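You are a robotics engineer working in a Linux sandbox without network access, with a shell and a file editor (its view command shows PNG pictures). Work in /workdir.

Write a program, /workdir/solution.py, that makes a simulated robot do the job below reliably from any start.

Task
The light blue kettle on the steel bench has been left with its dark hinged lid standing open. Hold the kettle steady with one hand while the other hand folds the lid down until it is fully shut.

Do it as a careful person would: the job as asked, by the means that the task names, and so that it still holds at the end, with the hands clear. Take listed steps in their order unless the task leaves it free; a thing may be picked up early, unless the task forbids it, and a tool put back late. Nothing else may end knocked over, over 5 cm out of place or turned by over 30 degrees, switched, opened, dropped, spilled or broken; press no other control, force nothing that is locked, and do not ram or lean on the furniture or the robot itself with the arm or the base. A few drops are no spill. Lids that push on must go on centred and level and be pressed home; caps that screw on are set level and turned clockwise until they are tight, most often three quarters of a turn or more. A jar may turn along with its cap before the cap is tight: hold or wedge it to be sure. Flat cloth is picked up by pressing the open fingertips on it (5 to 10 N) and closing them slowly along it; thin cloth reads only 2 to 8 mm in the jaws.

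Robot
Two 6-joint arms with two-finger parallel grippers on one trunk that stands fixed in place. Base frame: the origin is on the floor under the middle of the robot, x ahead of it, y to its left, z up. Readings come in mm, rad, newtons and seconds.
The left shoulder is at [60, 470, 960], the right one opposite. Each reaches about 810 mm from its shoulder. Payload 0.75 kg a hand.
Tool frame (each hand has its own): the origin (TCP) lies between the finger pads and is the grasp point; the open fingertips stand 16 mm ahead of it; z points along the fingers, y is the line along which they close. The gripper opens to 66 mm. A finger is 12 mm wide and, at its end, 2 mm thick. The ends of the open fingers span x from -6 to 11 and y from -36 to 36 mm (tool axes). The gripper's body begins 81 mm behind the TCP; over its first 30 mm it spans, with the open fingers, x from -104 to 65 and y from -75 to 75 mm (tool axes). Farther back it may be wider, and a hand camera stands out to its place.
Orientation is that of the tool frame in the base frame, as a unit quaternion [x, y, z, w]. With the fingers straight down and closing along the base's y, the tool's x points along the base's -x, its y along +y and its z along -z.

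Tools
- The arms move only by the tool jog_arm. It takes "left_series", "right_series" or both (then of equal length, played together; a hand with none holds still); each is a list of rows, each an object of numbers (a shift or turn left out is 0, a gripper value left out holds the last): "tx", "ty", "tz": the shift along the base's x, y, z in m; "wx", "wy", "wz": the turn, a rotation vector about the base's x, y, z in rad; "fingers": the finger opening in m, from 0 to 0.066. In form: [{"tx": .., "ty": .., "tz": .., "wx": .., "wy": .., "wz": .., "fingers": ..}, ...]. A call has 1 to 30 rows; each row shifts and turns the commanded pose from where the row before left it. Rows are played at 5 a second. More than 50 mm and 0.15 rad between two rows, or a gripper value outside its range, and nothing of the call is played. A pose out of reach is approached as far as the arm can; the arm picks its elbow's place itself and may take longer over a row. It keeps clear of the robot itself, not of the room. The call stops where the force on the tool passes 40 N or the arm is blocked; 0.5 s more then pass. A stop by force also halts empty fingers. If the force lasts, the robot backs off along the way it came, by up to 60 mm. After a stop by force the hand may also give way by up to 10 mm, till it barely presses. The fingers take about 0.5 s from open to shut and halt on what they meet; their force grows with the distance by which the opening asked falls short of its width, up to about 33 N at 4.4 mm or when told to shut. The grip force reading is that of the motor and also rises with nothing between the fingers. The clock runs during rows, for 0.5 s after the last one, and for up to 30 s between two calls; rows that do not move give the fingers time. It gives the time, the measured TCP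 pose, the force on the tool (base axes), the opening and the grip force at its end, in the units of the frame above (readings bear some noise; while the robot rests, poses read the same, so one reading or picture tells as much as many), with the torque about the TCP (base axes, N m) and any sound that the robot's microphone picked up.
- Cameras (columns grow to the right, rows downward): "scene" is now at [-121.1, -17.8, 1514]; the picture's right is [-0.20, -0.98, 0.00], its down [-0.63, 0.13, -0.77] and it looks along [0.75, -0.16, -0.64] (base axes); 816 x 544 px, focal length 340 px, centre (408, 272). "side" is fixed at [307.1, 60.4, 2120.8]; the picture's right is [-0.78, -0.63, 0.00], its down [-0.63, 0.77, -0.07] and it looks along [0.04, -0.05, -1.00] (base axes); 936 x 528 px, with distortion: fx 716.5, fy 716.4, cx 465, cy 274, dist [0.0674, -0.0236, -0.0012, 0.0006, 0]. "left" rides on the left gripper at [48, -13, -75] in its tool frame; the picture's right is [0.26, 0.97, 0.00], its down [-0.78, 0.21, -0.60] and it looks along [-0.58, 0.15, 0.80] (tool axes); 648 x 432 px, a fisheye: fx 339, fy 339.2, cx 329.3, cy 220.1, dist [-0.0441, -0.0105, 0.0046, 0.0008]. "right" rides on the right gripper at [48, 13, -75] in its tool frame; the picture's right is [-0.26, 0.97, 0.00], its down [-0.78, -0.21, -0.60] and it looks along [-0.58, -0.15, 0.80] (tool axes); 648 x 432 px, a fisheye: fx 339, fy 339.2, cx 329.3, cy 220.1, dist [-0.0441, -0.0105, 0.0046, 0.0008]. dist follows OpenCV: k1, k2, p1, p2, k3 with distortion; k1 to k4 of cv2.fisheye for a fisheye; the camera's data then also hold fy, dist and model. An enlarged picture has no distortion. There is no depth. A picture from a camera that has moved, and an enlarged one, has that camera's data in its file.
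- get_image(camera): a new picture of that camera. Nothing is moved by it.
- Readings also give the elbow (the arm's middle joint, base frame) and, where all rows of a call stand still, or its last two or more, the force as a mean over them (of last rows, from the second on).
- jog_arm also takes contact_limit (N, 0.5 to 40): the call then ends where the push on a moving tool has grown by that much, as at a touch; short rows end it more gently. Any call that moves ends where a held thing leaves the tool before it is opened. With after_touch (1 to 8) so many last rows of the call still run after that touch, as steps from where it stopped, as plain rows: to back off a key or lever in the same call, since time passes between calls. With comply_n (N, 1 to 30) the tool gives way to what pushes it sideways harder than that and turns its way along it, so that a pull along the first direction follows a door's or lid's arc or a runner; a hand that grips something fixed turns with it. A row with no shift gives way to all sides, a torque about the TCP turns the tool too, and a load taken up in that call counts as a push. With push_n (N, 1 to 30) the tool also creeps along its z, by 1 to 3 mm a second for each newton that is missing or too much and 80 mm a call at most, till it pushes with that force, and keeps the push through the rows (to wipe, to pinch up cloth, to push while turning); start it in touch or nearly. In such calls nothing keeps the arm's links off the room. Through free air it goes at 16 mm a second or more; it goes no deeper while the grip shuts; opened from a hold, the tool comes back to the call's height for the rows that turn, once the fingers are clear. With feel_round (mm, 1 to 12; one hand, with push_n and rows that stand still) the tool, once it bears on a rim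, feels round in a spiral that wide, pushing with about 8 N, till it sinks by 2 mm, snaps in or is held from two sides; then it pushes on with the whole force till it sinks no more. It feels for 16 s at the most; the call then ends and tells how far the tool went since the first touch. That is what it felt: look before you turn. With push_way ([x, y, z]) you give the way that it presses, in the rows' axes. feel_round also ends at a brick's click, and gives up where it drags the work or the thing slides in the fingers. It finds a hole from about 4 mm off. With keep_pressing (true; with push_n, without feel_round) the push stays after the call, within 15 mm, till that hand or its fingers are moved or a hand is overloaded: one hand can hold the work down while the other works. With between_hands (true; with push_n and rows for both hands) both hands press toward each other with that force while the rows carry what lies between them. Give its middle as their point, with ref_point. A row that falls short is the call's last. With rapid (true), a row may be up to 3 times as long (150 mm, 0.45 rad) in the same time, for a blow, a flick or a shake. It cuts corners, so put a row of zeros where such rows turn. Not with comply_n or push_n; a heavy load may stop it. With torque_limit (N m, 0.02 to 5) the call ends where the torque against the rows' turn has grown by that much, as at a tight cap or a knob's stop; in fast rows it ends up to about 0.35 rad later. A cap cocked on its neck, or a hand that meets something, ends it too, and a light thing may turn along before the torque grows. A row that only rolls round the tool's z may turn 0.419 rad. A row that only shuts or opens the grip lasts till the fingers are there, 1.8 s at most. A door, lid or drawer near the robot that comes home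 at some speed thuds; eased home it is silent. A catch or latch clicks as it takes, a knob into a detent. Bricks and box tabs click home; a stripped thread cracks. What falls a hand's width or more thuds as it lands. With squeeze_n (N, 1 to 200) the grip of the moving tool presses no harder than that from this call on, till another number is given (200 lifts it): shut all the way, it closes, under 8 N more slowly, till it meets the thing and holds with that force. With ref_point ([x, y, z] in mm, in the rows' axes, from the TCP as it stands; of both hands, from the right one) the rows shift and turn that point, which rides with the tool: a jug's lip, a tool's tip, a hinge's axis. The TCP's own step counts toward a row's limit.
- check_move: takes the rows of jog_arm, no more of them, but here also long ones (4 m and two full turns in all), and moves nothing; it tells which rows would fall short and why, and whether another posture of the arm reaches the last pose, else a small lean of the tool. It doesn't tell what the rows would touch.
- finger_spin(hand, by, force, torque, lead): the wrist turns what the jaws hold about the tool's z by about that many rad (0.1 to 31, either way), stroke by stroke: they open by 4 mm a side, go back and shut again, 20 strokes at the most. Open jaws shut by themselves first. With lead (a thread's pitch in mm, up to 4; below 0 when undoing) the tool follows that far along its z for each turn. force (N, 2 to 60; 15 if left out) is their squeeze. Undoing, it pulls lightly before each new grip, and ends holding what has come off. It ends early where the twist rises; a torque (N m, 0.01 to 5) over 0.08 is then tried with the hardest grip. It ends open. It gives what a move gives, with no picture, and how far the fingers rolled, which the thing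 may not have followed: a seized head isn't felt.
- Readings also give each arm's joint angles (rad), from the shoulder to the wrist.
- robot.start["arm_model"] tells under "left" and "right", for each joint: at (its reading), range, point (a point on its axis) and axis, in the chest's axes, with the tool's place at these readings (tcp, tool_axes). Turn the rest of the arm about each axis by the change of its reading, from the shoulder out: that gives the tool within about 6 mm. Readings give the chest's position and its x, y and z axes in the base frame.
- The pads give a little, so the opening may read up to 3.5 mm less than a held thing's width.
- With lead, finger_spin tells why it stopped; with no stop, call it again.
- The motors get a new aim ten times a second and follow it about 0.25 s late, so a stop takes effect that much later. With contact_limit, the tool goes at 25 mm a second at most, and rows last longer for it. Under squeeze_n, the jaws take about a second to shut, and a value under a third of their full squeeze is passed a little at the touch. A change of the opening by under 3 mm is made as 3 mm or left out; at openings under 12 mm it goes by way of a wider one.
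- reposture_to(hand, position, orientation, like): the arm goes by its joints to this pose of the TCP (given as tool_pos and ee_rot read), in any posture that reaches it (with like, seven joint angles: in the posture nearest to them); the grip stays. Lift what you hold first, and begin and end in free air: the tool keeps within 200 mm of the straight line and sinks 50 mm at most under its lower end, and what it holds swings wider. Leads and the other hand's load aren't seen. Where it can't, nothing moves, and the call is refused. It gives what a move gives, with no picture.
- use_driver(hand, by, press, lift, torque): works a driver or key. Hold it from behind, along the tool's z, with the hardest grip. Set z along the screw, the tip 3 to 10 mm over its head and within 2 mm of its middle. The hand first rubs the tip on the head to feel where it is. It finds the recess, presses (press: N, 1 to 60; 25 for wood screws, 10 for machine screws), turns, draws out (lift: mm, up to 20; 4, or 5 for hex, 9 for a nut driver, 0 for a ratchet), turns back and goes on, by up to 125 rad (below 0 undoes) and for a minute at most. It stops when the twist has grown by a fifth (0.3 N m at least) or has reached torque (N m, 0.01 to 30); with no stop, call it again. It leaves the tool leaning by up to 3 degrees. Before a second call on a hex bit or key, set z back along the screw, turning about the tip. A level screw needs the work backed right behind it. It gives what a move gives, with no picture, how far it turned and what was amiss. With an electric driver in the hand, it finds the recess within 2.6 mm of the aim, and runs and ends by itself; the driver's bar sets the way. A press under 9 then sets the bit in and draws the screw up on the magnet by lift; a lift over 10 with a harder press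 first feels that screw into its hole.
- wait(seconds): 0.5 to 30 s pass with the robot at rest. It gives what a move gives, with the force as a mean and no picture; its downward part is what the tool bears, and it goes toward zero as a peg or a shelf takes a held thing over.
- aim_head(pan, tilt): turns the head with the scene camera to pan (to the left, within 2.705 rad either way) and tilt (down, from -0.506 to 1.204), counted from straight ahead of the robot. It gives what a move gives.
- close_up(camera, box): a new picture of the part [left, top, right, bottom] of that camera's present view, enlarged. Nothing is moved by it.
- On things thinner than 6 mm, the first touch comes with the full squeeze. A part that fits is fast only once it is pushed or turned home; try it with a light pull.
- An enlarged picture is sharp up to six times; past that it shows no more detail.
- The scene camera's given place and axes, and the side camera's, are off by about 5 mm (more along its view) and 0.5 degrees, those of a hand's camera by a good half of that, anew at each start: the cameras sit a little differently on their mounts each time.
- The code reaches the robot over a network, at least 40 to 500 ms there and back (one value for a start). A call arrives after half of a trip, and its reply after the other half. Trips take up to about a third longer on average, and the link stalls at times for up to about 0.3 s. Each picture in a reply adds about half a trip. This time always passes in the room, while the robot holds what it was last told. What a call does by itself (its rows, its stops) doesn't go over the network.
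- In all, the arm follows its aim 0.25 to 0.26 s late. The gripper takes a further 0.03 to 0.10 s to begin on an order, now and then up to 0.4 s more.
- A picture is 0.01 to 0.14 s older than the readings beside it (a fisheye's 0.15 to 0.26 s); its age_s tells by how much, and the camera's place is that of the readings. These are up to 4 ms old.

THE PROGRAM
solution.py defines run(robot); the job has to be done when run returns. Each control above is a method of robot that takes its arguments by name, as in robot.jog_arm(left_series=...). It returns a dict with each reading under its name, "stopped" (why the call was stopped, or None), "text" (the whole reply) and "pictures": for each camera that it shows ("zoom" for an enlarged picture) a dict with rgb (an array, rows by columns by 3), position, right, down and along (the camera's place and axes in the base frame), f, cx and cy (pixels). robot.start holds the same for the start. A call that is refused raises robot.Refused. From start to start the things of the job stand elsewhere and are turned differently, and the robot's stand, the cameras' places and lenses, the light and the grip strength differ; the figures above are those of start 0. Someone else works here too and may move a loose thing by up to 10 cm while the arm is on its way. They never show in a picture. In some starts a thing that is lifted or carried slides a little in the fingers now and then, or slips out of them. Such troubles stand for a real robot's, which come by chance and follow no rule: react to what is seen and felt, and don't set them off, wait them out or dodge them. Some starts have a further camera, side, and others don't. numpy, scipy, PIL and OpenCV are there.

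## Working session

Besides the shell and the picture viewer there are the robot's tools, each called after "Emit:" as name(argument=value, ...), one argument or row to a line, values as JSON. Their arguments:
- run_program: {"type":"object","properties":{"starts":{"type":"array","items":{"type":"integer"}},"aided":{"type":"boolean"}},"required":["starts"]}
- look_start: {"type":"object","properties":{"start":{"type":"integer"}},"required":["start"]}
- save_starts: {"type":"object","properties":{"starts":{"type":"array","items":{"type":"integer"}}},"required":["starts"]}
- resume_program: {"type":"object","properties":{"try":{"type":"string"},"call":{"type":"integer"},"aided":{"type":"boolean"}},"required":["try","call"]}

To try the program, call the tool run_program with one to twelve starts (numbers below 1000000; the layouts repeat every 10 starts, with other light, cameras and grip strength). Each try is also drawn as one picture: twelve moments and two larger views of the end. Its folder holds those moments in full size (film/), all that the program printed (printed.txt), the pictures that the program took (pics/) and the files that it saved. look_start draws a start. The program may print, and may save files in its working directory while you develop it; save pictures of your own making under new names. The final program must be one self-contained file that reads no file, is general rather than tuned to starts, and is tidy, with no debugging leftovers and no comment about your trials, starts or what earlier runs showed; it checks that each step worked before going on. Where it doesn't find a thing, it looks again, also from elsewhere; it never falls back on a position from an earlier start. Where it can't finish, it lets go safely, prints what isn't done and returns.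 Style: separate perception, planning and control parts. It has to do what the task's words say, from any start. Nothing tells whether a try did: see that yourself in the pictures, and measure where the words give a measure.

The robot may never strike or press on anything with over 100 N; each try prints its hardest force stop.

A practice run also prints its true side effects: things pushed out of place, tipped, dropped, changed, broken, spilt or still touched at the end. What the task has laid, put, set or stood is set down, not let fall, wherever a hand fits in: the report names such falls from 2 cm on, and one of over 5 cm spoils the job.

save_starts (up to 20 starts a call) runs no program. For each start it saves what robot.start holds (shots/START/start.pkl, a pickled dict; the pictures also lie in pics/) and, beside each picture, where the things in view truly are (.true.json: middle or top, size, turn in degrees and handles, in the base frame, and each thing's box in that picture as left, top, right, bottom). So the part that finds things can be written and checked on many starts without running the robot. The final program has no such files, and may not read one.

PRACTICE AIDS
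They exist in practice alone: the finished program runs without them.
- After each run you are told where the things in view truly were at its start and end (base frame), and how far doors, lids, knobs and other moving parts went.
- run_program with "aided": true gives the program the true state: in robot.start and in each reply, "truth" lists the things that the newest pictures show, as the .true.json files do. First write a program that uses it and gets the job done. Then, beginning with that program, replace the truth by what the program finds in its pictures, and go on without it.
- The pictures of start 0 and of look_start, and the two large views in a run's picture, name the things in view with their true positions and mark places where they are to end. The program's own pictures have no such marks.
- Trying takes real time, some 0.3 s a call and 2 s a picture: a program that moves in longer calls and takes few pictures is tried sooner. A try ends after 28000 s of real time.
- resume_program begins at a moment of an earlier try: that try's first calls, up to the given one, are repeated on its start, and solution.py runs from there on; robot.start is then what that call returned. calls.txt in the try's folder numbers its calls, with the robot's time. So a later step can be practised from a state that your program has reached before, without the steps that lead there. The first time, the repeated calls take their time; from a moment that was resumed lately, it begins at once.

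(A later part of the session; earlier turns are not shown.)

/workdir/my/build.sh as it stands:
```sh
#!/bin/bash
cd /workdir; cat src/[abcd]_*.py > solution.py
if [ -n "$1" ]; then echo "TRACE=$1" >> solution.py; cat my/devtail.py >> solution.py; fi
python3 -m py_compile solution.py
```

```bash
cd /workdir; cat src/a_models.py
```

```text
"""Hold the kettle by its handle with one hand and fold its lid shut with the other.

Lengths are in mm and angles in rad. The kettle's frame has its origin on the bench under
the body's axis, x toward the handle and z up. The lid's frame has its origin in the hinge
and the kettle's axes when the lid is shut.
"""
from dataclasses import dataclass, field, replace
from itertools import product

import cv2
import numpy as np
from scipy.ndimage import gaussian_filter1d, map_coordinates, maximum_filter
from scipy.spatial.transform import Rotation

rad = np.radians
UP = np.array([0.0, 0.0, 1.0])


class Setback(Exception):
    """A step did not work out; the job may be taken up again."""


# ======================================================================================
# Geometry and the shapes of the kettle and the hand
# ======================================================================================

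def turn(vector):
    """Rotation matrix of a rotation vector."""
    return Rotation.from_rotvec(vector).as_matrix()


def turn_about(axis, angle):
    """Rotation matrices about one of the three axes, for any array of angles."""
    i, j = (axis + 1) % 3, (axis + 2) % 3
    matrix = np.zeros(np.shape(angle) + (3, 3))
    matrix[..., axis, axis] = 1
    matrix[..., i, i] = matrix[..., j, j] = np.cos(angle)
    matrix[..., j, i], matrix[..., i, j] = np.sin(angle), -np.sin(angle)
    return matrix


def unit(vector):
    return vector / (np.linalg.norm(vector, axis=-1, keepdims=True) + 1e-12)


def pointing(azimuth, pitch):
    """Unit vector at this azimuth that dips by the pitch."""
    return np.array([np.cos(azimuth) * np.cos(pitch), np.sin(azimuth) * np.cos(pitch), -np.sin(pitch)])


def tool_axes(along, closing):
    """Tool axes with the fingers along one direction, closing as nearly as can be along the other."""
    y = unit(closing - (closing @ along) * along)
    x = y[[1, 2, 0]] * along[[2, 0, 1]] - y[[2, 0, 1]] * along[[1, 2, 0]]
    return np.column_stack([x, y, along])


def prism_distance(*faces):
    """Signed distance to a solid, from the signed distances to its square-set faces."""
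    faces = np.stack(np.broadcast_arrays(*faces))
    return np.linalg.norm(np.maximum(faces, 0), axis=0) + np.minimum(faces.max(axis=0), 0)


@dataclass
class Pose:
    position: np.ndarray
    axes: np.ndarray

    def to_base(self, points):
        return np.asarray(points, float) @ self.axes.T + self.position

    def to_local(self, points):
        return (points - self.position) @ self.axes

    def carry(self, other):
        """A pose given in this frame, in the frame that this one is given in."""
        return Pose(self.to_base(other.position), self.axes @ other.axes)

    def shifted(self, shift):
        return Pose(self.position + shift, self.axes)

    def backed(self, distance):
        return self.shifted(-distance * self.axes[:, 2])

    def offset_to(self, other):
        """Shift and rotation vector that lead to the other pose."""
        return other.position - self.position, Rotation.from_matrix(other.axes @ self.axes.T).as_rotvec()


BENCH_Z = 900.0
BODY_Z = [17, 24, 50, 90, 140, 194, 196]
BODY_RADIUS = [77.4, 77.3, 75.3, 70.4, 65.0, 59.0, 59.0]
RIM_Z = 196.0
HANDLE_X, HANDLE_RADIUS = 123.5, 11.0
HINGE = np.array([60.0, 0.0, 199.0])
LID_RADIUS, LID_LENGTH = 59.0, 103.5
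LID_UNDERSIDE, LID_TOP = -4.0, 7.0
KNOB_X = -74.5
LID_OPEN = rad(82)

FINGERTIP = 16.0
FINGER_X = 2.5
WIDE_OPEN = 66.0


def lid_frame(angle):
    return Pose(HINGE, turn_about(1, angle))


@dataclass
class Kettle(Pose):
    lid: float = LID_OPEN

    @property
    def yaw(self):
        return np.arctan2(self.axes[1, 0], self.axes[0, 0])

    def apart(self, other):
        """How far the body or the handle lies from that of the other estimate."""
        marks = [[0, 0, 130], [HANDLE_X, 0, 130]]
        return np.linalg.norm(self.to_base(marks) - other.to_base(marks), axis=1).max()


def body_distance(points):
    """Distance of points in the kettle's frame from its body, spout and handle."""
    x, y, z = np.moveaxis(points, -1, 0)
    body = prism_distance(np.hypot(x, y) - np.interp(z, BODY_Z, BODY_RADIUS), z - RIM_Z)
    spout = np.linalg.norm(points - [-69, 0, 184], axis=-1) - 14
    loop = prism_distance(np.abs(x - 62) - 33, np.abs(z - 111.5) - 40.5) - 29
    return np.minimum.reduce([body, spout, np.hypot(loop, y) - HANDLE_RADIUS])


def lid_distance(points, angle):
    """Distance of points in the kettle's frame from its lid and knob."""
    local = lid_frame(angle).to_local(points)
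    x, y, z = np.moveaxis(local, -1, 0)
    outline = np.maximum(np.hypot(x + HINGE[0], y) - LID_RADIUS, -x - LID_LENGTH)
    plate = prism_distance(outline, np.maximum(z - LID_TOP, LID_UNDERSIDE - z))
    return np.minimum(plate, np.linalg.norm(local - [KNOB_X, 0, 18], axis=-1) - 13)


def finger_spheres(opening):
    """Spheres (x, y, z, radius) in the tool frame that cover both wedge-shaped fingers."""
    z = np.array([14, 9, 3, -5, -14, -25, -38, -52, -66])
    radius = np.interp(-z, [-14, 5, 35, 55], [2, 5.5, 10.5, 12.5])
    spread = np.interp(-z, [-14, 55, 66], [4, 16, 10])
    middle = np.interp(-z, [-14, 55], [FINGER_X, 0])
    return np.vstack([np.c_[middle + edge * spread, side * (opening / 2 + radius), z, radius]
                      for side in (-1, 1) for edge in (-1, 0, 1)])


def palm_spheres(side):
    """Spheres in the tool frame that cover the rail, the wrist, the bracket and the camera."""
    camera_y = -13 if side == "left" else 13
    rail = [(x, y, -102, 23) for x in (-9, 9) for y in (-50, -25, 0, 25, 50)]
    wrist = [(0, 0, -135, 31), (0, 0, -168, 31), (0, 0, -200, 36)]
    bracket = [(-48, 0, -122, 22), (-82, 0, -110, 31)]
    return np.array(rail + wrist + bracket + [(28, camera_y, -82, 9), (50, camera_y, -79, 17)], float)


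class ArmModel:
    """Kinematics of one arm. A posture is: waist, upper arm's lean, elbow, forearm roll,
    wrist bend, tool roll."""

    LOWEST = np.array([-2.0, -1.4, 0.45, -2.85, 0.3, -2.85])
    HIGHEST = np.array([2.0, 1.3, 2.7, 2.85, 2.05, 2.85])

    def __init__(self, side, start):
        model = start["arm_model"][side]
        shoulder, elbow, wrist = (np.array(model["point"][i]) for i in (1, 3, 5))
        self.side = side
        self.shoulder = shoulder + start["chest position"]
        self.upper, self.fore, self.tool = np.linalg.norm(
            [elbow - shoulder, wrist - elbow, model["tcp"] - wrist], axis=1)

    def postures(self, poses):
        """Elbow-up postures for these poses; one out of reach gives a straight elbow."""
        axes = np.array([pose.axes for pose in poses])
        wrist = np.array([pose.position for pose in poses]) - self.tool * axes[:, :, 2] - self.shoulder
        reach = np.linalg.norm(wrist, axis=1)
        waist = np.arctan2(wrist[:, 1], wrist[:, 0])
        elbow = np.arccos(np.clip((reach**2 - self.upper**2 - self.fore**2) / (2 * self.upper * self.fore), -1, 1))
        lean = np.arccos(wrist[:, 2] / reach) - np.arctan2(self.fore * np.sin(elbow),
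                                                           self.upper + self.fore * np.cos(elbow))
        rest = (turn_about(2, waist) @ turn_about(1, lean + elbow)).transpose(0, 2, 1) @ axes
        return np.c_[waist, lean, elbow, np.arctan2(rest[:, 1, 2], rest[:, 0, 2]),
                     np.arccos(np.clip(rest[:, 2, 2], -1, 1)), np.arctan2(rest[:, 2, 1], -rest[:, 2, 0])]

    def _links(self, postures):
        waist, lean, elbow, roll, bend, spin = postures.T
        upper = turn_about(2, waist) @ turn_about(1, lean)
        fore = upper @ turn_about(1, elbow)
        axes = fore @ turn_about(2, roll) @ turn_about(1, bend) @ turn_about(2, spin)
        elbows = self.shoulder + self.upper * upper[:, :, 2]
        wrists = elbows + self.fore * fore[:, :, 2]
        return elbows, wrists, wrists + self.tool * axes[:, :, 2], axes

    def poses(self, postures):
        return [Pose(*pose) for pose in zip(*self._links(postures)[2:])]

    def spheres(self, postures, opening):
        """Centres (posture, sphere, 3) and radii of the fingers, the palm and the forearm, in this order."""
        elbows, wrists, tcps, axes = self._links(postures)
        hand = np.vstack([finger_spheres(opening), palm_spheres(self.side)])
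        along = np.linspace(0, 0.88, 8)[:, None]
        forearm = elbows[:, None] + along * (wrists - elbows)[:, None]
        centres = np.concatenate([hand[:, :3] @ axes.transpose(0, 2, 1) + tcps[:, None], forearm], axis=1)
        return centres, np.r_[hand[:, 3], np.full(len(along), 36.0)]

    def joint_room(self, postures):
        """Least margin to the working limits along a path; negative also where a joint would jump."""
        if len(postures) > 1 and np.abs(np.diff(postures, axis=0)).max() > 0.9:
            return -1.0
        return min((postures - self.LOWEST).min(), (self.HIGHEST - postures).min())
```

```bash
cd /workdir; cat src/b_perception.py
```

```text
# ======================================================================================
# Perception
# ======================================================================================

EMPTY, BLUE, DARK, MIXED = range(4)


class View:
    """A picture with its camera, its colour cues and the parts that the robot hides."""

    def __init__(self, picture, robot_spheres=None):
        self.camera = Pose(np.array(picture["position"], float),
                           np.column_stack([picture["right"], picture["down"], picture["along"]]))
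        self.focal = np.array([picture["f"], picture.get("fy", picture["f"])])
        self.centre = np.array([picture["cx"], picture["cy"]])
        self.fisheye = picture["dist"] if picture.get("model") == "fisheye" else None
        self.shape = picture["rgb"].shape[:2]

        red, green, blue = np.moveaxis(cv2.GaussianBlur(picture["rgb"].astype(np.float32), (0, 0), 0.8), -1, 0)
        self.blue = np.clip(((blue - red) / (blue + red + 30) - 0.03) / 0.08, 0, 1)
        level = np.median(green[self.blue == 1]) if (self.blue == 1).any() else green.mean()
        self.chroma = np.clip((blue - red) / (0.3 * level), -0.5, 1)
        self.light = np.log(((red + green) / 2 + 8) / level)
        self.dark = np.clip((-0.45 - self.light) / 0.35, 0, 1) * (1 - self.blue)
        self.clear = self._clear_of(robot_spheres)

    def _bend(self, angle):
        return angle * np.polyval([*self.fisheye[::-1], 1], angle**2)

    def project(self, points):
        local = self.camera.to_local(points)
        if self.fisheye is None:
            scale = 1 / np.maximum(local[..., 2], 1)
        else:
            radius = np.hypot(local[..., 0], local[..., 1]) + 1e-9
            scale = self._bend(np.minimum(np.arctan2(radius, local[..., 2]), 1.7)) / radius
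        return local[..., :2] * scale[..., None] * self.focal + self.centre

    def rays(self, pixels):
        flat = (pixels - self.centre) / self.focal
        depth = np.ones(flat.shape[:-1] + (1,))
        if self.fisheye is not None:
            radius = np.linalg.norm(flat, axis=-1, keepdims=True) + 1e-9
            angles = np.linspace(0, 1.5, 200)
            depth = radius / np.tan(np.interp(radius, self._bend(angles), angles))
        return unit(np.concatenate([flat, depth], axis=-1)) @ self.camera.axes.T

    def _clear_of(self, spheres):
        """1 where the picture shows the room, 0 on the robot and beyond the lens's circle."""
        height, width = self.shape
        rays = self.rays(np.dstack(np.meshgrid(np.arange(2, width, 4), np.arange(2, height, 4))))
        clear = rays @ self.camera.axes[:, 2] > 0.53 * (self.fisheye is not None)
        if spheres is not None:
            offsets = spheres[0] - self.camera.position
            ranges = np.linalg.norm(offsets, axis=1)
            sines = (spheres[1] + 3 + 0.018 * ranges) / ranges
            outside = sines < 1
            clear &= (rays @ unit(offsets[outside]).T < np.sqrt(1 - sines[outside]**2)).all(axis=-1)
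        return cv2.resize(clear.astype(np.float32), (width, height), interpolation=cv2.INTER_NEAREST)

    def sample(self, cue, pixels):
        return map_coordinates(cue, [pixels[..., 1], pixels[..., 0]], order=1, mode="constant")

    def pixels_per_mm(self, point):
        return self.focal[0] / np.linalg.norm(point - self.camera.position)


def lathe(profile, count):
    """Grid of points on the surface of revolution with this profile of (radius, z)."""
    around = np.linspace(-np.pi, np.pi, count + 1)
    radius, z = np.array(profile, float).T[:, :, None]
    return np.stack(np.broadcast_arrays(radius * np.cos(around), radius * np.sin(around), z), axis=-1)


class KettleMesh:
    """The kettle's surface as small quadrilaterals, each with the colour it is seen in."""

    def __init__(self):
        wall = self._wall()
        mouth = np.stack([wall[-1] * [size, size, 1] for size in (1, 0.7, 0.35, 0)])
        foot = lathe([(75.4, 0), (BODY_RADIUS[0], BODY_Z[0])], 48)
        fixed = [(foot, DARK), (wall[:-1], BLUE), (wall[-2:], MIXED), (mouth, MIXED), (self._handle(), DARK)]
        knob = lathe([(6, 11), (6, 20), (10, 20), (11.8, 23.5), (9.5, 27.4), (0, 27.4)], 12) + [KNOB_X, 0, 0]
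        parts = [(self._quads(grid), colour) for grid, colour in fixed + [(self._plate(), DARK), (knob, DARK)]]
        self.quads = np.concatenate([quads for quads, _ in parts])
        self.colours = np.concatenate([np.full(len(quads), colour) for quads, colour in parts])
        self.on_lid = np.arange(len(self.quads)) >= sum(len(quads) for quads, _ in parts[:len(fixed)])

    @staticmethod
    def _quads(grid):
        return np.stack([grid[:-1, :-1], grid[1:, :-1], grid[1:, 1:], grid[:-1, 1:]], axis=2).reshape(-1, 4, 3)

    @staticmethod
    def _wall():
        z = [BODY_Z[0], 24, 50, 70, 90, 110, 130, 150, 165, 175, 185, 194, RIM_Z]
        grid = lathe(np.c_[np.interp(z, BODY_Z, BODY_RADIUS), z], 60)
        from_spout = np.arctan2(grid[..., 1], -grid[..., 0])
        spout = 23 * np.clip((grid[..., 2] - 150) / (RIM_Z - 150), 0, 1)**2 * np.exp(-(from_spout / 0.3)**2)
        grid[..., :2] += spout[..., None] * unit(grid[..., :2])
        return grid

    @staticmethod
    def _handle():
        bend = np.linspace(0, np.pi / 2, 5)
        upper = np.c_[93.1 + 28.7 * np.sin(bend), 152.9 + 28.7 * np.cos(bend)]
        lower = np.c_[94.9 + 31.2 * np.cos(bend), 74.5 - 31.2 * np.sin(bend)]
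        line = np.vstack([np.linspace([62, 178.5], upper[0], 4)[:-1], upper,
                          np.linspace(upper[-1], lower[0], 7)[1:-1], lower, np.linspace(lower[-1], [75, 37.2], 4)[1:]])
        tangent = unit(np.gradient(line, axis=0))
        ring = HANDLE_RADIUS * np.exp(1j * np.linspace(0, 2 * np.pi, 13))
        return np.stack(np.broadcast_arrays(line[:, :1] - tangent[:, 1:] * ring.real, ring.imag,
                                            line[:, 1:] + tangent[:, :1] * ring.real), axis=-1)

    @staticmethod
    def _plate():
        grid = lathe([(0, -3.8), (0.5, -3.8), (0.97, -3.8), (1, -1.1), (0.97, 1.6), (0.5, 8.7), (0, 11)], 40)
        to_flat = (LID_LENGTH - HINGE[0]) / np.maximum(-unit(grid[3, :, :2])[:, :1], 1e-3)
        grid[..., :2] *= np.minimum(LID_RADIUS, to_flat)
        return grid - [HINGE[0], 0, 0]

    def placed(self, kettle):
        quads = self.quads.copy()
        quads[self.on_lid] = lid_frame(kettle.lid).to_base(quads[self.on_lid])
        return kettle.to_base(quads)

    def render(self, view, kettle, shrink=1):
        """Pictures of the nearest quadrilateral's number and colour, and all their middles."""
        quads = self.placed(kettle)
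        middles = quads.mean(axis=1)
        corners = np.round(((view.project(quads) + 0.5) / shrink - 0.5) * 8).clip(-3e4, 3e4).astype(np.int32)
        numbers = np.full([size // shrink for size in view.shape], -1, np.int32)
        for number in np.argsort(-np.linalg.norm(middles - view.camera.position, axis=1)).tolist():
            cv2.fillConvexPoly(numbers, corners[number], number, cv2.LINE_8, 3)
        return numbers, np.where(numbers >= 0, self.colours[numbers], EMPTY), middles


MESH = KettleMesh()


def outline_offsets(view, kettle, reach):
    """Follow the model's outlines and find the picture's edge next to each of their pixels.

    Gives, for each pixel, its quadrilateral, its normal, the edge's offset in pixels along
    that normal and whether there is an edge within `reach`; also the quadrilaterals' middles.
    """
    numbers, colours, middles = MESH.render(view, kettle)
    ranges = np.linalg.norm(middles - view.camera.position, axis=1)
    steps = np.arange(-reach - 3, reach + 3.1, 0.5)
    found = []
    for colour, cue, least_step in ((BLUE, -view.chroma, 0.07), (DARK, np.clip(view.light, -1.5, 0), 0.04)):
        area = (colours == colour).astype(np.uint8)
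        rows, columns = np.nonzero(area - cv2.erode(area, cv2.getStructuringElement(cv2.MORPH_CROSS, (3, 3))))
        slope_y, slope_x = np.gradient(cv2.GaussianBlur(area.astype(np.float32), (0, 0), 1.5))
        pixels, normals = np.c_[columns, rows], -unit(np.c_[slope_x[rows, columns], slope_y[rows, columns]])
        beyond = np.clip(np.round(pixels + 2.5 * normals).astype(int), 0, np.array(view.shape[::-1]) - 1)
        inner, outer = numbers[rows, columns], numbers[beyond[:, 1], beyond[:, 0]]
        quads = np.where((outer >= 0) & (ranges[outer] < ranges[inner] - 3), outer, inner)
        neighbour = colours[beyond[:, 1], beyond[:, 0]]
        lines = pixels[:, None] + steps[:, None] * normals[:, None]
        usable = (neighbour != BLUE if colour == BLUE else neighbour == EMPTY)
        usable &= view.sample(view.clear, lines).min(axis=1) > 0.5
        slopes = 2 * gaussian_filter1d(view.sample(cue, lines[usable]), 2, axis=1, order=1)
        best = (np.minimum(slopes, 0.3) * np.exp(-0.5 * (steps / reach)**2) + 0.1 * slopes)[:, 4:-4].argmax(axis=1) + 4
        for _ in range(3):
            before, peak, after = (slopes[np.arange(len(best)), best + shift] for shift in (-1, 0, 1))
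            offsets = steps[best] + 0.5 * np.clip((after - before) / np.maximum(4 * peak - 2 * before - 2 * after, 1e-6), -1, 1)
            best = np.clip(best + (after > peak) - (before > peak), 1, len(steps) - 2)
        found.append((quads[usable], normals[usable], offsets, peak > least_step))
    return (*(np.concatenate(column) for column in zip(*found)), middles)


def adjusted(kettle, pivot, change):
    """The kettle shifted by change[:3], turned about the pivot by change[3:6], its lid by change[6]."""
    rotation = turn(change[3:6])
    return Kettle(pivot + rotation @ (kettle.position - pivot) + change[:3], rotation @ kettle.axes,
                  kettle.lid + change[6])


def fit_outline(view, expected, pivot, spreads, change, reaches):
    """Fit the model's outlines to the picture's edges, near the expected kettle.

    `spreads` are the likely sizes of the seven changes that `adjusted` takes; the edges are
    sought within each of the `reaches` (mm) in turn. Gives the change, starting from this one.
    """
    prior = np.diag(1 / np.square(spreads))
    scale = view.pixels_per_mm(expected.to_base([30, 0, 130]))
    for reach in reaches:
        kettle = adjusted(expected, pivot, change)
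        quads, normals, offsets, seen, middles = outline_offsets(view, kettle, max(2.5, reach * scale))
        quads, normals, offsets, points = quads[seen], normals[seen], offsets[seen], middles[quads[seen]]
        swing = np.cross(kettle.axes[:, 1], points - kettle.to_base(HINGE)) * MESH.on_lid[quads, None]
        motions = [*np.eye(3), *(np.cross(axis, points - pivot - change[:3]) for axis in np.eye(3)), swing]
        pixels = view.project(points)
        slopes = np.column_stack([((view.project(points + 1e-3 * motion) - pixels) * normals).sum(axis=1) / 1e-3
                                  for motion in motions])
        step = np.zeros(7)
        for _ in range(4):
            weights = 0.04 / scale**3 / (1 + ((offsets - slopes @ step) / max(1, 0.3 * reach * scale))**2)
            step = np.linalg.solve(slopes.T @ (slopes * weights[:, None]) + prior,
                                   slopes.T @ (weights * offsets) - prior @ change)
        change = change + step
    return change


def match_colours(view, kettle, reach):
    """Slide the model over the picture by up to `reach` pixels; the best agreement and its shift."""
    shrink = 4
    _, colours, _ = MESH.render(view, kettle, shrink)
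    margin, total = int(reach / shrink) + 1, 0
    for colour, reward in ((BLUE, 2 * view.blue - 1), (DARK, 1.5 * view.dark - 1), (MIXED, -0.7 * view.blue)):
        small = cv2.resize(reward * view.clear, colours.shape[::-1], interpolation=cv2.INTER_AREA)
        total += cv2.matchTemplate(np.pad(small, margin), (colours == colour).astype(np.float32), cv2.TM_CCORR)
    row, column = np.unravel_index(total.argmax(), total.shape)
    return total.max(), shrink * (np.array([column, row]) - margin)


def agreement(view, kettle):
    """From 0 to 1: how well the picture bears out this kettle, in its colours and its outlines."""
    _, colours, _ = MESH.render(view, kettle)
    scale = view.pixels_per_mm(kettle.to_base([30, 0, 130]))
    blue, dark = ((colours == colour) * view.clear for colour in (BLUE, DARK))
    _, _, offsets, seen, _ = outline_offsets(view, kettle, max(3, 3 * scale))
    if blue.sum() < 1500 * scale**2 or len(seen) < 150 * scale:
        return 0.0
    on_edge = np.mean(seen & (np.abs(offsets) < max(1.5, 1.6 * scale)))
    return (blue * view.blue).sum() / blue.sum() * (1 - (dark * view.blue).sum() / (dark.sum() + 1)) * on_edge


def bench_grid(x_range, y_range, step):
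    x, y = np.meshgrid(np.arange(*x_range, step), np.arange(*y_range, step))
    return np.dstack([x, y, np.full(x.shape, BENCH_Z)])


def blue_body_places(view, count=3):
    """The places on the bench where a body of the kettle's size and colour is likeliest."""
    grid = bench_grid((230, 760), (-520, 520), 8.0)
    toward = view.camera.position - grid
    facing = turn_about(2, np.arctan2(toward[..., 1], toward[..., 0]))

    def blueness(marks):
        radius, around, z = np.array(list(marks), float).T
        points = np.c_[radius * np.cos(around), radius * np.sin(around), z]
        pixels = view.project(points @ facing.swapaxes(-1, -2) + grid[:, :, None])
        return view.sample(view.blue * view.clear, pixels).mean(axis=-1)

    heights = np.linspace(28, 182, 7)
    inside = [(np.interp(z, BODY_Z, BODY_RADIUS), around, z) for z in heights for around in np.linspace(-1.1, 1.1, 7)]
    outside = [(np.interp(z, BODY_Z, BODY_RADIUS) + 10, around, z) for z in heights for around in (-1.5, 1.5)]
    outside += [(radius, around, z) for radius, z in ((78, 5), (48, RIM_Z)) for around in np.linspace(-1, 1, 7)]
    score = blueness(inside) - blueness(outside)
    peaks = (score == maximum_filter(score, 15)) & (score > 0.25)
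    return grid[peaks][np.argsort(-score[peaks])[:count]]


def fit_standing(view, kettle, reaches=(8, 5, 3, 2)):
    """Refine a kettle that stands upright on the bench."""
    spreads = [40, 40, 3, 0.004, 0.004, 0.3, 0.05]
    upright = Kettle(np.r_[kettle.position[:2], BENCH_Z], turn_about(2, kettle.yaw), kettle.lid)
    fit = adjusted(upright, upright.position, fit_outline(view, upright, upright.position, spreads, np.zeros(7), reaches))
    return Kettle(fit.position, turn_about(2, fit.yaw), kettle.lid)


def lid_evidence(view, kettle):
    """Above 0 where the picture shows the lid standing open, below 0 where it does not.

    Counts the length (mm) of the open lid's outline that lies on an edge, against that
    which does not and against bright or blue patches within it.
    """
    scale = view.pixels_per_mm(kettle.to_base(HINGE))
    opened = replace(kettle, lid=LID_OPEN)
    quads, _, offsets, seen, _ = outline_offsets(view, opened, max(3, 3 * scale))
    on_edge = (seen & (np.abs(offsets) < max(1.5, 2 * scale)))[MESH.on_lid[quads]]
    numbers, _, _ = MESH.render(view, opened)
    area = (numbers >= 0) * MESH.on_lid[numbers] * view.clear
    return (on_edge - 0.35).sum() / scale - 0.01 * (area * (1 - view.dark)).sum() / scale**2


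def find_kettle(view, place):
    """The kettle near this place, whichever way it and its lid are turned, and its agreement."""
    middle = place + 110 * UP
    guesses = []
    for lid, yaw in product((LID_OPEN, 0.0), rad(np.arange(0, 360, 12))):
        guess = Kettle(place, turn_about(2, yaw), lid)
        score, shift = match_colours(view, guess, 25 * view.pixels_per_mm(middle))
        ray = view.rays(view.project(middle) + shift)
        seen_at = view.camera.position + ray * (middle[2] - view.camera.position[2]) / ray[2]
        guesses.append((score, replace(guess, position=place + seen_at - middle)))
    scores = np.array([score for score, _ in guesses]).reshape(2, -1)
    peaks = np.flatnonzero(scores == maximum_filter(scores, (1, 3), mode="wrap"))
    fits = [fit_standing(view, guesses[peak][1]) for peak in sorted(peaks, key=lambda peak: -scores.flat[peak])[:5]]
    best = max(fits, key=lambda fit: agreement(view, fit))
    kettle = fit_standing(view, replace(best, lid=LID_OPEN if lid_evidence(view, best) > 0 else 0.0))
    return kettle, agreement(view, kettle)


def fit_from_hand(view, expected, tcp, known, rough):
    """How a hand's readings are off, from its own picture of the kettle, and the agreement.

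    The result is the shift and the turn about the TCP that carry the expected kettle to
    where the readings put it. It is sought near the `known` one, or widely if `rough`.
    """
    spreads = [12, 12, 12, 0.06, 0.06, 0.06, 0.02]
    known = np.r_[known, 0]
    starts = [(known, (5, 3, 2, 1.5)), (known, (10, 8, 6, 4, 3, 2, 1.5))]
    if rough:
        guess = adjusted(expected, tcp, known)
        _, best_shift = match_colours(view, guess, 70)
        _, colours, _ = MESH.render(view, guess)
        middle = np.argwhere(colours != EMPTY).mean(axis=0)[::-1] if colours.any() else view.centre
        for shift in best_shift + 16 * np.array([[0, 0], [0, 1], [0, -1], [1, 0], [-1, 0]]):
            swing = np.cross(view.rays(middle), view.rays(middle + shift))
            starts.append((known + np.r_[np.cross(swing, tcp - view.camera.position), swing, 0],
                           (13, 10, 8, 6, 4, 3, 2, 1.5)))
    changes = [fit_outline(view, expected, tcp, spreads, start, reaches) for start, reaches in starts]
    return max(((change[:6], agreement(view, adjusted(expected, tcp, change))) for change in changes),
               key=lambda rated: rated[1])


def find_dark_shape(view, inner, outer, grid):
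    """The place of the grid from which each inner point is darker than its outer one, or None."""
    pixels = [view.project(np.array(points) + grid[:, :, None]) for points in (inner, outer)]
    shown = view.sample(view.clear, pixels[0]) * view.sample(view.clear, pixels[1])
    contrast = np.clip(view.sample(view.light, pixels[1]) - view.sample(view.light, pixels[0]), -0.3, 0.6)
    score = (shown * (contrast + 0.3 * view.sample(view.dark, pixels[0]) - 0.2)).mean(axis=-1)
    return grid.reshape(-1, 3)[score.argmax()] if score.max() > 0.2 else None


def find_microwave(view):
    """Lowest and highest corner of a box round the microwave and its handle, or None."""
    depth, width, foot, top = 330, 460, 12, 275
    marks = [((0, -y, foot), (0, 0, 1)) for y in np.linspace(20, width - 20, 14)]
    marks += [((depth, -y, top), (-2.5, 0, 0)) for y in np.linspace(20, width - 20, 10)]
    marks += [((x, 0, top), (0, -1, 0)) for x in np.linspace(170, depth - 30, 5)]
    marks += [((x, -width, top), (0, 1.5, 0)) for x in np.linspace(30, depth - 30, 5)]
    marks += [((0, -width, z), (0, 1, 0)) for z in np.linspace(40, top - 20, 5)]
    edge, inward = np.array(marks, float).swapaxes(0, 1)
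    corner = find_dark_shape(view, edge + 13 * inward, edge - 13 * inward, bench_grid((480, 800), (-350, 300), 6.0))
    return None if corner is None else (corner + [-10, -width, 0], corner + [depth, 0, top])


def find_soup_kettle(view):
    """Middle of the soup kettle's foot, from its dark dial, knob and side grip, or None."""
    ring = np.c_[np.zeros(8), np.cos(np.arange(8) * np.pi / 4), np.sin(np.arange(8) * np.pi / 4)]
    dial, knob, grip = np.array([-162, 0, 58]), np.array([0, 0, 352]), np.array([0, -177, 265])
    inner = np.vstack([dial + 22 * ring, knob + 8 * ring, grip + 5 * ring])
    outer = np.vstack([dial + 52 * ring, knob + 36 * ring, grip + 38 * ring])
    return find_dark_shape(view, inner, outer, bench_grid((560, 900), (50, 700), 4.0))
```

```bash
cd /workdir; cat src/c_planning.py
```

```text
# ======================================================================================
# Planning
# ======================================================================================

HOLD_OPENING = 58.0
STAND_OFF = 95.0
LID_EDGE = np.array([-82.0, 54.5])
LID_OVERLAP = 24.0
LID_PLAY = 7.0
RIM_GAP = 3.0
FINGER_SPHERES = len(finger_spheres(0))


@dataclass
class Surroundings:
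    """What the arms keep clear of besides the kettle."""
    boxes: list = field(default_factory=list)
    drums: list = field(default_factory=list)

    def distance(self, points, kettle):
        """Crockery and food are not mapped: the arms stay above their height all over the bench."""
        x, y, z = np.moveaxis(points, -1, 0)
        from_kettle = np.hypot(x - kettle.position[0], y - kettle.position[1])
        distances = [z - BENCH_Z - np.interp(from_kettle, [300, 380], [65, 125])]
        for low, high in self.boxes:
            distances.append(prism_distance(*np.moveaxis(np.maximum(low - points, points - high), -1, 0)))
        for centre, radius, top in self.drums:
            distances.append(prism_distance(np.hypot(x - centre[0], y - centre[1]) - radius, z - top))
        return np.minimum.reduce(distances)


def spheres_apart(first, second):
    """Least gap between two sets of spheres, each given as centres and radii."""
    (a, a_radii), (b, b_radii) = first, second
    gaps = np.linalg.norm(a[:, :, None] - b.reshape(-1, 3), axis=-1)
    return (gaps - a_radii[:, None] - np.tile(b_radii, len(b))).min()


@dataclass
class Hold:
    """A grip on the upright part of the handle; the poses are in the kettle's frame."""
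    side: str
    azimuth: float
    pitch: float
    height: float

    @property
    def grip(self):
        along = pointing(np.pi + self.azimuth, self.pitch)
        axes = tool_axes(along, np.array([-along[1], along[0], 0]))
        return Pose(np.array([HANDLE_X, 0, self.height]) + 3 * along, axes)

    @property
    def look(self):
        return self.grip.backed(STAND_OFF)


@dataclass
class Fold:
    """A way to take the lid's side edge between the fingers, lower it and press it home.

    The fingers' azimuth and pitch pass from `first` at the open lid to `last` at the shut
    one; `flip` tells which finger is the lower. The poses are in the kettle's frame.
    """
    side: str
    first: np.ndarray
    last: np.ndarray
    flip: int

    def _along(self, angle):
        return pointing(*(self.last + (self.first - self.last) * angle / LID_OPEN))

    def slant(self, angle):
        """Angle between the fingers and the lid's plane."""
        return np.arcsin(self._along(angle) @ lid_frame(angle).axes[:, 2])

    @property
    def edge(self):
        """The point of the lid's frame where its edge passes between the fingers."""
        return np.array([LID_EDGE[0], -np.sign(np.sin(self.last[0])) * LID_EDGE[1], 0])

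    @property
    def opening(self):
        """Just wide enough for the lid never to be clamped."""
        slant = max(abs(self.slant(angle)) for angle in (LID_OPEN, LID_OPEN / 2, 0))
        return LID_OVERLAP * np.tan(slant) + (LID_TOP - LID_UNDERSIDE) / np.cos(slant) + LID_PLAY

    def bearing(self, angle, opening, overlap=LID_OVERLAP):
        """The pose in which the lid, at this angle, lies on the lower finger."""
        lid, along, slant = lid_frame(angle), self._along(angle), self.slant(angle)
        axes = tool_axes(along, self.flip * lid.axes[:, 2])
        lower = min(0, -max(overlap, 0) * np.tan(slant)) + LID_UNDERSIDE / np.cos(slant)
        offset = [-FINGER_X, self.flip * (lower + opening / 2), overlap - FINGERTIP]
        return Pose(lid.to_base(self.edge) + axes @ offset, axes)

    @property
    def straddle(self):
        """The open lid stands midway between the fingers."""
        return self.bearing(LID_OPEN, self.opening - LID_PLAY)

    @property
    def look(self):
        return self.straddle.backed(STAND_OFF)

    def lowering(self, step=rad(4)):
        """Poses along the lid's arc, until the lower finger is just over the rim."""
        first, last = LID_OPEN - rad(6), self._over_rim(LID_OVERLAP)
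        opening = self.opening
        return [self.bearing(angle, opening) for angle in np.linspace(first, last, int((first - last) / step) + 2)]

    def drawing_out(self):
        """Poses in which the lid sinks on the tapering finger as that is drawn from under it."""
        return [self.bearing(self._over_rim(overlap), self.opening, overlap) for overlap in (18, 12, 6, 0, -10, -25)]

    @staticmethod
    def _over_rim(overlap):
        """The lid's angle on a lower finger that clears the rim."""
        thickness = np.interp(overlap, [0, LID_OVERLAP], [3, 12])
        return (RIM_Z + RIM_GAP + thickness - HINGE[2] - LID_UNDERSIDE) / -LID_EDGE[0]

    @property
    def press(self):
        """The shut fingertips touch the shut lid beside its knob."""
        axes = tool_axes(pointing(self.last[0], rad(32)), self.flip * UP)
        spot = HINGE + [-78, np.sign(self.edge[1]) * 32, LID_TOP]
        return Pose(spot - axes @ [FINGER_X, 0, FINGERTIP], axes)

    @property
    def beside(self):
        """Above and beside the shut lid, where the hand waits before and after the press."""
        return self.press.backed(55).shifted(15 * UP)


class Planner:
    """Chooses hands, grips and routes that are in reach and keep clear of everything."""

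    def __init__(self, arms, surroundings):
        self.arms, self.surroundings = arms, surroundings

    def _clearances(self, spheres, kettle):
        """Gaps (posture, sphere) to the surroundings and the kettle's body, and the centres in its frame."""
        centres, radii = spheres
        local = kettle.to_local(centres)
        return self.surroundings.distance(centres, kettle) - radii, body_distance(local) - radii, local

    def _rate_hold(self, hold, kettle):
        arm, grip = self.arms[hold.side], kettle.carry(hold.grip)
        postures = arm.postures([grip.backed(back) for back in np.linspace(0, STAND_OFF, 6)])
        room = arm.joint_room(postures)
        if room < 0:
            return None
        centres, radii = arm.spheres(postures, HOLD_OPENING)
        around, body, local = self._clearances((centres, radii), kettle)
        lid = lid_distance(local, kettle.lid) - radii
        gap = min(around.min(), body.min(), lid.min() - 10)
        if gap < 6:
            return None
        merit = min(gap, 16) + 0.2 * min(around.min(), 40) + 25 * min(room, 0.3)
        merit -= 4 * hold.azimuth**2 + 12 * abs(hold.pitch - rad(25)) + 0.05 * abs(hold.height - 130)
        return merit, hold, (centres[:1], radii)

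    def _rate_fold(self, fold, kettle):
        slant = max(abs(fold.slant(LID_OPEN)), abs(fold.slant(0)))
        arm = self.arms[fold.side]
        if slant > rad(45) or arm.joint_room(arm.postures([kettle.carry(fold.straddle)])) < 0:
            return None
        arc = fold.lowering(rad(15))
        path = [fold.look, fold.straddle, *arc, fold.drawing_out()[-1], fold.beside, fold.press]
        postures = arm.postures([kettle.carry(pose) for pose in path])
        room = arm.joint_room(postures)
        if room < 0:
            return None
        centres, radii = arm.spheres(postures, fold.opening)
        around, body, local = self._clearances((centres, radii), kettle)
        palm = slice(FINGER_SPHERES, None)
        lid = (lid_distance(local[:2], LID_OPEN) - radii)[:, palm]
        gap = min(around.min(), body[:, palm].min(), lid.min())
        if gap < 10:
            return None
        askew = abs(abs(np.angle(np.exp(1j * fold.last[0]))) - rad(85))
        sees_body = fold.straddle.axes[2, 0] > 0
        merit = 0.5 * min(gap, 30) + 25 * min(room, 0.3) + 8 * sees_body
        merit -= 30 * slant**2 + 12 * askew**2 + 1.5 * np.abs(np.diff(postures, axis=0)).sum(axis=0).max()
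        return merit, fold, (centres, radii)

    def _holds(self, side, kettle):
        options = product(rad(np.arange(-110, 111, 10)), rad([5, 15, 25, 35, 45]), [115, 130, 145])
        return self._ranked(self._rate_hold(Hold(side, *option), kettle) for option in options)

    def _folds(self, side, kettle):
        azimuths = [edge * azimuth for edge in (-1, 1) for azimuth in range(42, 139, 8)]
        options = product(azimuths, [0, 12, 24, 36], [-20, 0, 20], [4, 12], [-1, 1])
        folds = (Fold(side, rad([azimuth, pitch]), rad([azimuth + swing, last_pitch]), flip)
                 for azimuth, pitch, swing, last_pitch, flip in options)
        return self._ranked(self._rate_fold(fold, kettle) for fold in folds)

    @staticmethod
    def _ranked(rated):
        return sorted(filter(None, rated), key=lambda option: -option[0])

    def choose(self, kettle):
        """The best pair of a hold and a fold in which the two arms stay apart."""
        best, best_merit = None, -np.inf
        for holder, folder in (("left", "right"), ("right", "left")):
            holds = self._holds(holder, kettle)[:25]
            folds = self._folds(folder, kettle)[:40] if holds else []
            for (hold_merit, hold, held), (fold_merit, fold, swept) in product(holds, folds):
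                if hold_merit + fold_merit > best_merit:
                    gap = spheres_apart(held, swept)
                    merit = hold_merit + fold_merit - 0.3 * max(0, 50 - gap)
                    if gap > 25 and merit > best_merit:
                        best, best_merit = (hold, fold), merit
        if best is None:
            raise Setback("no way to reach both the handle and the lid")
        return best

    def route(self, side, start, goal, kettle, other_arm):
        """Poses through free air, straight in the joints or by way of one raised pose."""
        arm = self.arms[side]
        first, last = arm.postures([start, goal])
        inward = unit((arm.shoulder - goal.position) * [1, 1, 0])
        middle = arm.poses((first + last)[None] / 2)[0]
        vias = [pose.shifted(rise * UP + pull * inward) for pose in (goal, middle, start)
                for rise in (0, 60, 130) for pull in (0, 70, 150)]
        best, best_merit = None, -np.inf
        for via in arm.postures(vias):
            if arm.joint_room(via[None]) < -0.1:
                continue
            legs = [np.linspace(a, b, int(np.abs(b - a).max() / 0.06) + 2) for a, b in ((first, via), (via, last))]
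            postures = np.vstack([legs[0], legs[1][1:]])
            centres, radii = arm.spheres(postures, WIDE_OPEN)
            around, body, local = self._clearances((centres, radii), kettle)
            lid = lid_distance(local, kettle.lid) - radii
            gaps = np.minimum(around, np.minimum(body, lid) - 15).min(axis=1)
            gap = min(gaps.min(), spheres_apart((centres[::2], radii), other_arm) - 15)
            length = np.linalg.norm(np.diff(centres[:, 0], axis=0), axis=1).sum()
            merit = min(gap, 45) + 0.3 * np.minimum(gaps, 60).mean() - 0.04 * length - 0.1 * len(postures)
            if gap > min(5, gaps[0] - 3) and merit > best_merit:
                best, best_merit = postures, merit
        if best is None:
            raise Setback(f"no free way for the {side} arm")
        return arm.poses(best[1:])
```

```bash
cd /workdir; cat src/d_control.py
```

```text
# ======================================================================================
# Control
# ======================================================================================

SIDES = ("left", "right")
GOOD_AGREEMENT = 0.35
MOVED = 14.0
ATTEMPTS = 5


class Link:
    """The robot, with its newest readings and the clicks that it has heard."""

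    def __init__(self, robot):
        self.robot, self.readings, self.clicks = robot, robot.start, 0

    def call(self, control, **arguments):
        try:
            reply = getattr(self.robot, control)(**arguments)
        except self.robot.Refused as refusal:
            raise Setback(f"{control} was refused: {refusal}") from refusal
        self.clicks += sum("heard" in line and "click" in line for line in reply["text"].splitlines())
        if "left_tool_pos" in reply:
            self.readings = reply
        return reply


class Hand:
    """Moves one hand to true poses, allowing for the error that its camera has shown."""

    def __init__(self, link, arm):
        self.link, self.arm, self.side = link, arm, arm.side
        self.error = np.zeros(6)
        self.home = self.reading
        self.way_out = []

    @property
    def reading(self):
        readings = self.link.readings
        return Pose(np.array(readings[f"{self.side}_tool_pos"], float),
                    Rotation.from_quat(readings[f"{self.side}_ee_rot"]).as_matrix())

    @property
    def width(self):
        return self.link.readings[f"{self.side}_grip_width"]

    def spheres(self):
        return self.arm.spheres(self.arm.postures([self.reading]), self.width)

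    def aim(self, pose):
        """The reading at which the hand truly has this pose."""
        return Pose(pose.position + self.error[:3], turn(self.error[3:]) @ pose.axes)

    def _play(self, rows):
        for first in range(0, len(rows), 30):
            reply = self.link.call("jog_arm", **{f"{self.side}_series": rows[first:first + 30]})
            if reply["stopped"]:
                raise Setback(f"the {self.side} arm stopped: {reply['stopped']}")

    def follow(self, readings, step):
        """Go through these poses, given as readings, in rows of at most `step` mm."""
        rows = []
        for start, end in zip([self.reading] + readings, readings):
            shift, rotation = start.offset_to(end)
            count = int(max(np.linalg.norm(shift) / step, np.linalg.norm(rotation) / 0.11)) + 1
            rows += [dict(zip(("tx", "ty", "tz", "wx", "wy", "wz"), (np.r_[shift / 1000, rotation] / count).tolist()))] * count
        self._play(rows)

    def move(self, poses, step=12.0, within=2.0):
        """Go through these true poses and make good what friction leaves of the last one."""
        aims = [self.aim(pose) for pose in poses]
        self.follow(aims, step)
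        for _ in range(3):
            shift, rotation = self.reading.offset_to(aims[-1])
            if np.linalg.norm(shift) < within and np.linalg.norm(rotation) < 0.02 * within:
                return
            self.follow([Pose(aims[-1].position - 0.25 * shift, aims[-1].axes)], step)
        miss = np.linalg.norm(self.reading.position - aims[-1].position)
        if miss > within + 10:
            raise Setback(f"the {self.side} hand stays {miss:.0f} mm from its aim")

    def set_opening(self, opening, step=66.0):
        """Bring the fingers to this opening, by at most `step` mm a row."""
        count = int(abs(opening - self.width) / step) + 1
        widths = np.clip(np.linspace(self.width, opening, count + 1)[1:], 0, WIDE_OPEN)
        self._play([{"fingers": width / 1000} for width in widths.tolist()] + [{}])


class Eyes:
    """Takes the pictures and asks the perception part what they show."""

    HEAD_AIMS = [(0.0, 0.68), (0.35, 0.8), (-0.35, 0.8), (0.0, 0.95)]

    def __init__(self, link, hands):
        self.link, self.hands = link, hands
        self.scene = None

    def _view(self, control, name, **arguments):
        picture = self.link.call(control, **arguments)["pictures"][name]
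        centres, radii = zip(*(hand.spheres() for hand in self.hands.values()))
        return View(picture, (np.concatenate(centres, axis=1)[0], np.concatenate(radii)))

    def _close_up(self, place):
        middle = place + 150 * UP
        half = 200 * self.scene.pixels_per_mm(middle) * np.array([1.5, 1])
        centre = np.clip(self.scene.project(middle), half, self.scene.shape[::-1] - half)
        return self._view("close_up", "zoom", camera="scene", box=np.r_[centre - half, centre + half].astype(int).tolist())

    def search(self):
        """Find the kettle, turning the head elsewhere if it is not seen."""
        for pan, tilt in self.HEAD_AIMS:
            self.link.call("aim_head", pan=pan, tilt=tilt)
            self.scene = self._view("get_image", "scene", camera="scene")
            for place in blue_body_places(self.scene):
                kettle, fit = find_kettle(self._close_up(place), place)
                if fit > GOOD_AGREEMENT:
                    return kettle
        raise Setback("the kettle is not to be seen")

    def surroundings(self, kettle):
        """The microwave and the soup kettle; if one is not seen, its side of the bench's back is barred."""
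        around, back = Surroundings(), kettle.position[0] + 130
        microwave, soup_kettle = find_microwave(self.scene), find_soup_kettle(self.scene)
        around.boxes.append(microwave or (np.array([back, -900, 0]), np.array([2000, kettle.position[1], 1200])))
        if soup_kettle is None:
            around.boxes.append((np.array([back, kettle.position[1] + 150, 0]), np.array([2000, 900, 1250])))
        else:
            around.drums.append((soup_kettle, 175, BENCH_Z + 330))
        return around

    def has_moved(self, kettle):
        """Whether the head camera shows that the kettle is no longer where it was."""
        view = self._close_up(kettle.position)
        _, colours, _ = MESH.render(view, kettle)
        body = colours == BLUE
        if (body * view.clear).sum() < 0.3 * body.sum():
            return False
        now = fit_standing(view, kettle)
        return now.apart(kettle) > MOVED or agreement(view, now) < 0.6 * GOOD_AGREEMENT

    def calibrate(self, hand, kettle, rough=False):
        """Update the hand's error from its picture of the kettle; whether the picture was good for that."""
        view = self._view("get_image", hand.side, camera=hand.side)
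        error, fit = fit_from_hand(view, kettle, hand.reading.position, hand.error, rough)
        good = fit > GOOD_AGREEMENT and np.linalg.norm((error - hand.error)[:3]) < (45 if rough else MOVED)
        if good:
            hand.error = error
        return good

    def lid_is_open(self, kettle):
        view = self._close_up(kettle.position)
        return lid_evidence(view, fit_standing(view, replace(kettle, lid=0.0))) > 0


class Job:
    """The steps of the job, each checked before the next."""

    def __init__(self, robot):
        self.link = Link(robot)
        self.hands = {side: Hand(self.link, ArmModel(side, robot.start)) for side in SIDES}
        self.eyes = Eyes(self.link, self.hands)
        self.kettle = self.planner = self.holder = None

    def attempt(self):
        self.kettle = self.eyes.search()
        arms = {side: hand.arm for side, hand in self.hands.items()}
        self.planner = Planner(arms, self.eyes.surroundings(self.kettle))
        hold, fold = self.planner.choose(self.kettle)
        self._take_handle(self.hands[hold.side], hold)
        hand = self.hands[fold.side]
        self._come_to(hand, fold.look, WIDE_OPEN)
        if self.kettle.lid > 0:
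            self._lower_lid(hand, fold)
        self._press_lid(hand, fold)

    def _placed(self, *poses):
        return [self.kettle.carry(pose) for pose in poses]

    def _check_place(self):
        if self.eyes.has_moved(self.kettle):
            raise Setback("the kettle has been moved")

    def _check_hold(self):
        if not 2 * HANDLE_RADIUS - 6 < self.holder.width < 2 * HANDLE_RADIUS + 9:
            raise Setback(f"the handle is not in the fingers (opening {self.holder.width:.0f} mm)")

    def _route(self, hand, goal):
        other = self.hands[SIDES[hand.side == "left"]]
        return self.planner.route(hand.side, hand.reading, goal, self.kettle, other.spheres())

    def _come_to(self, hand, look, opening):
        """Bring a hand to its stand-off pose, watching the kettle, and let it take its bearings."""
        look, = self._placed(look)
        route = self._route(hand, look)
        for part in (route[:-12], route[-12:-5], route[-5:]):
            if part:
                hand.follow(part, 35)
                self._check_place()
        if abs(hand.width - opening) > 3:
            hand.set_opening(opening)
        if not self.eyes.calibrate(hand, self.kettle, rough=True):
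            hand.move([look.backed(25).shifted(10 * UP)], within=6)
            if not self.eyes.calibrate(hand, self.kettle, rough=True):
                raise Setback(f"the {hand.side} hand's camera does not show the kettle as expected")

    def _close_in(self, hand, goal):
        """Advance along the fingers from the stand-off pose, looking again on the way and at the end."""
        goal, = self._placed(goal)
        hand.way_out = [goal.backed(STAND_OFF)]
        for back, within in ((48, 4), (0, 2)):
            hand.move([goal.backed(back)], within=within)
            if not self.eyes.calibrate(hand, self.kettle):
                self._check_place()
        if np.linalg.norm(hand.reading.position - hand.aim(goal).position) > 2.5:
            hand.move([goal])

    def _take_handle(self, hand, hold):
        self._come_to(hand, hold.look, HOLD_OPENING)
        self._close_in(hand, hold.grip)
        self.holder = hand
        hand.set_opening(0, step=6)
        self._check_hold()

    def _lower_lid(self, hand, fold):
        self._close_in(hand, fold.straddle)
        self._check_hold()
        arc = self._placed(*fold.lowering())
        hand.move(arc[:1], step=4, within=4)
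        hand.set_opening(fold.opening, step=12)
        hand.way_out = [arc[len(arc) // 2].backed(STAND_OFF)]
        hand.move(arc[1:-3], step=7)
        drawing_out = self._placed(*fold.drawing_out())
        hand.way_out = drawing_out[-1:] + self._placed(fold.beside)
        hand.move(arc[-3:] + drawing_out, step=3.5, within=6)
        self.kettle.lid = 0.0

    def _press_lid(self, hand, fold):
        beside, press = self._placed(fold.beside, fold.press)
        hand.move([beside], within=6)
        hand.way_out = [beside, beside.backed(45)]
        hand.set_opening(0)
        for depth in (3, 7, 12):
            self._check_hold()
            hand.move([press.shifted(18 * UP)])
            hand.follow([hand.aim(press.shifted(-depth * UP))], 4)
            hand.move([press.shifted(18 * UP), beside], within=8)
            if self.link.clicks:
                break
        if self.eyes.lid_is_open(self.kettle):
            self.kettle.lid = LID_OPEN
            raise Setback("the lid still stands open")

    def withdraw(self):
        """Take the hand off the lid, then let go of the handle, and bring both hands home."""
        for hand in sorted(self.hands.values(), key=lambda hand: hand is self.holder):
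            try:
                if hand is self.holder:
                    hand.set_opening(HOLD_OPENING, step=10)
                    self.holder = None
                if hand.way_out:
                    hand.move(hand.way_out, within=10)
                    hand.way_out = []
                if np.linalg.norm(hand.reading.position - hand.home.position) > 25:
                    hand.follow(self._route(hand, hand.home), 35)
            except Setback as setback:
                print(f"While withdrawing: {setback}.")
            hand.error = np.zeros(6)


def run(robot):
    job = Job(robot)
    for _ in range(ATTEMPTS):
        try:
            job.attempt()
            job.withdraw()
            if job.eyes.search().lid > 0:
                raise Setback("the lid still stands open")
            print("Done: the lid is shut and the hands are clear.")
            return
        except Setback as setback:
            print(f"Setback: {setback}.")
            job.withdraw()
    print("Not done: the kettle's lid could not be folded shut.")
```

```bash
cd /workdir; my/build.sh 2; cat my/lib.py
```

```text
import sys,pickle,time,json,glob
exec(''.join(open(f).read() for f in sorted(glob.glob('/workdir/src/[abc]_*.py'))))
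def true_kettle(things):
    T={x['name']:x for x in things}; k=T['kettle']; y=rad(k['yaw'])
    return Kettle(np.array([k['centre'][0]-30*np.cos(y),k['centre'][1]-30*np.sin(y),900]),turn_about(2,y),rad(T.get('kettle lid',{'now':82})['now']))
def soft_zoom(pic,c,half=190):
    v=View(pic); u=v.project(c); h=half*v.pixels_per_mm(c); k=272/h
    M=np.array([[k,0,408-k*u[0]],[0,k,272-k*u[1]]]); z=dict(pic); z['rgb']=cv2.warpAffine(pic['rgb'],M,(816,544),flags=cv2.INTER_CUBIC)
    z['f']=pic['f']*k; z['cx']=408+k*(pic['cx']-u[0]); z['cy']=272+k*(pic['cy']-u[1]); return z
def overlay(pic,view,k):
    _,L,_=MESH.render(view,k); im=pic['rgb'].copy(); im[(L!=np.roll(L,1,0))|(L!=np.roll(L,1,1))]=(255,0,0)
    c=view.clear; im[(c!=np.roll(c,1,0))|(c!=np.roll(c,1,1))]=(255,255,0); return im
def hand_pose(r,s): return Pose(np.array(r[s+'_tool_pos']),Rotation.from_quat(r[s+'_ee_rot']).as_matrix())
def robot_spheres(r,arms):
    S=[a.spheres(a.postures([hand_pose(r,s)]),r[s+'_grip_width']) for s,a in arms.items()]
    return np.vstack([s[0][0] for s in S]),np.concatenate([s[1] for s in S])
ARMS={s:ArmModel(s,pickle.load(open('/workdir/shots/0/start.pkl','rb'))) for s in('left','right')}
def wrap(a): return (a+np.pi)%(2*np.pi)-np.pi
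```

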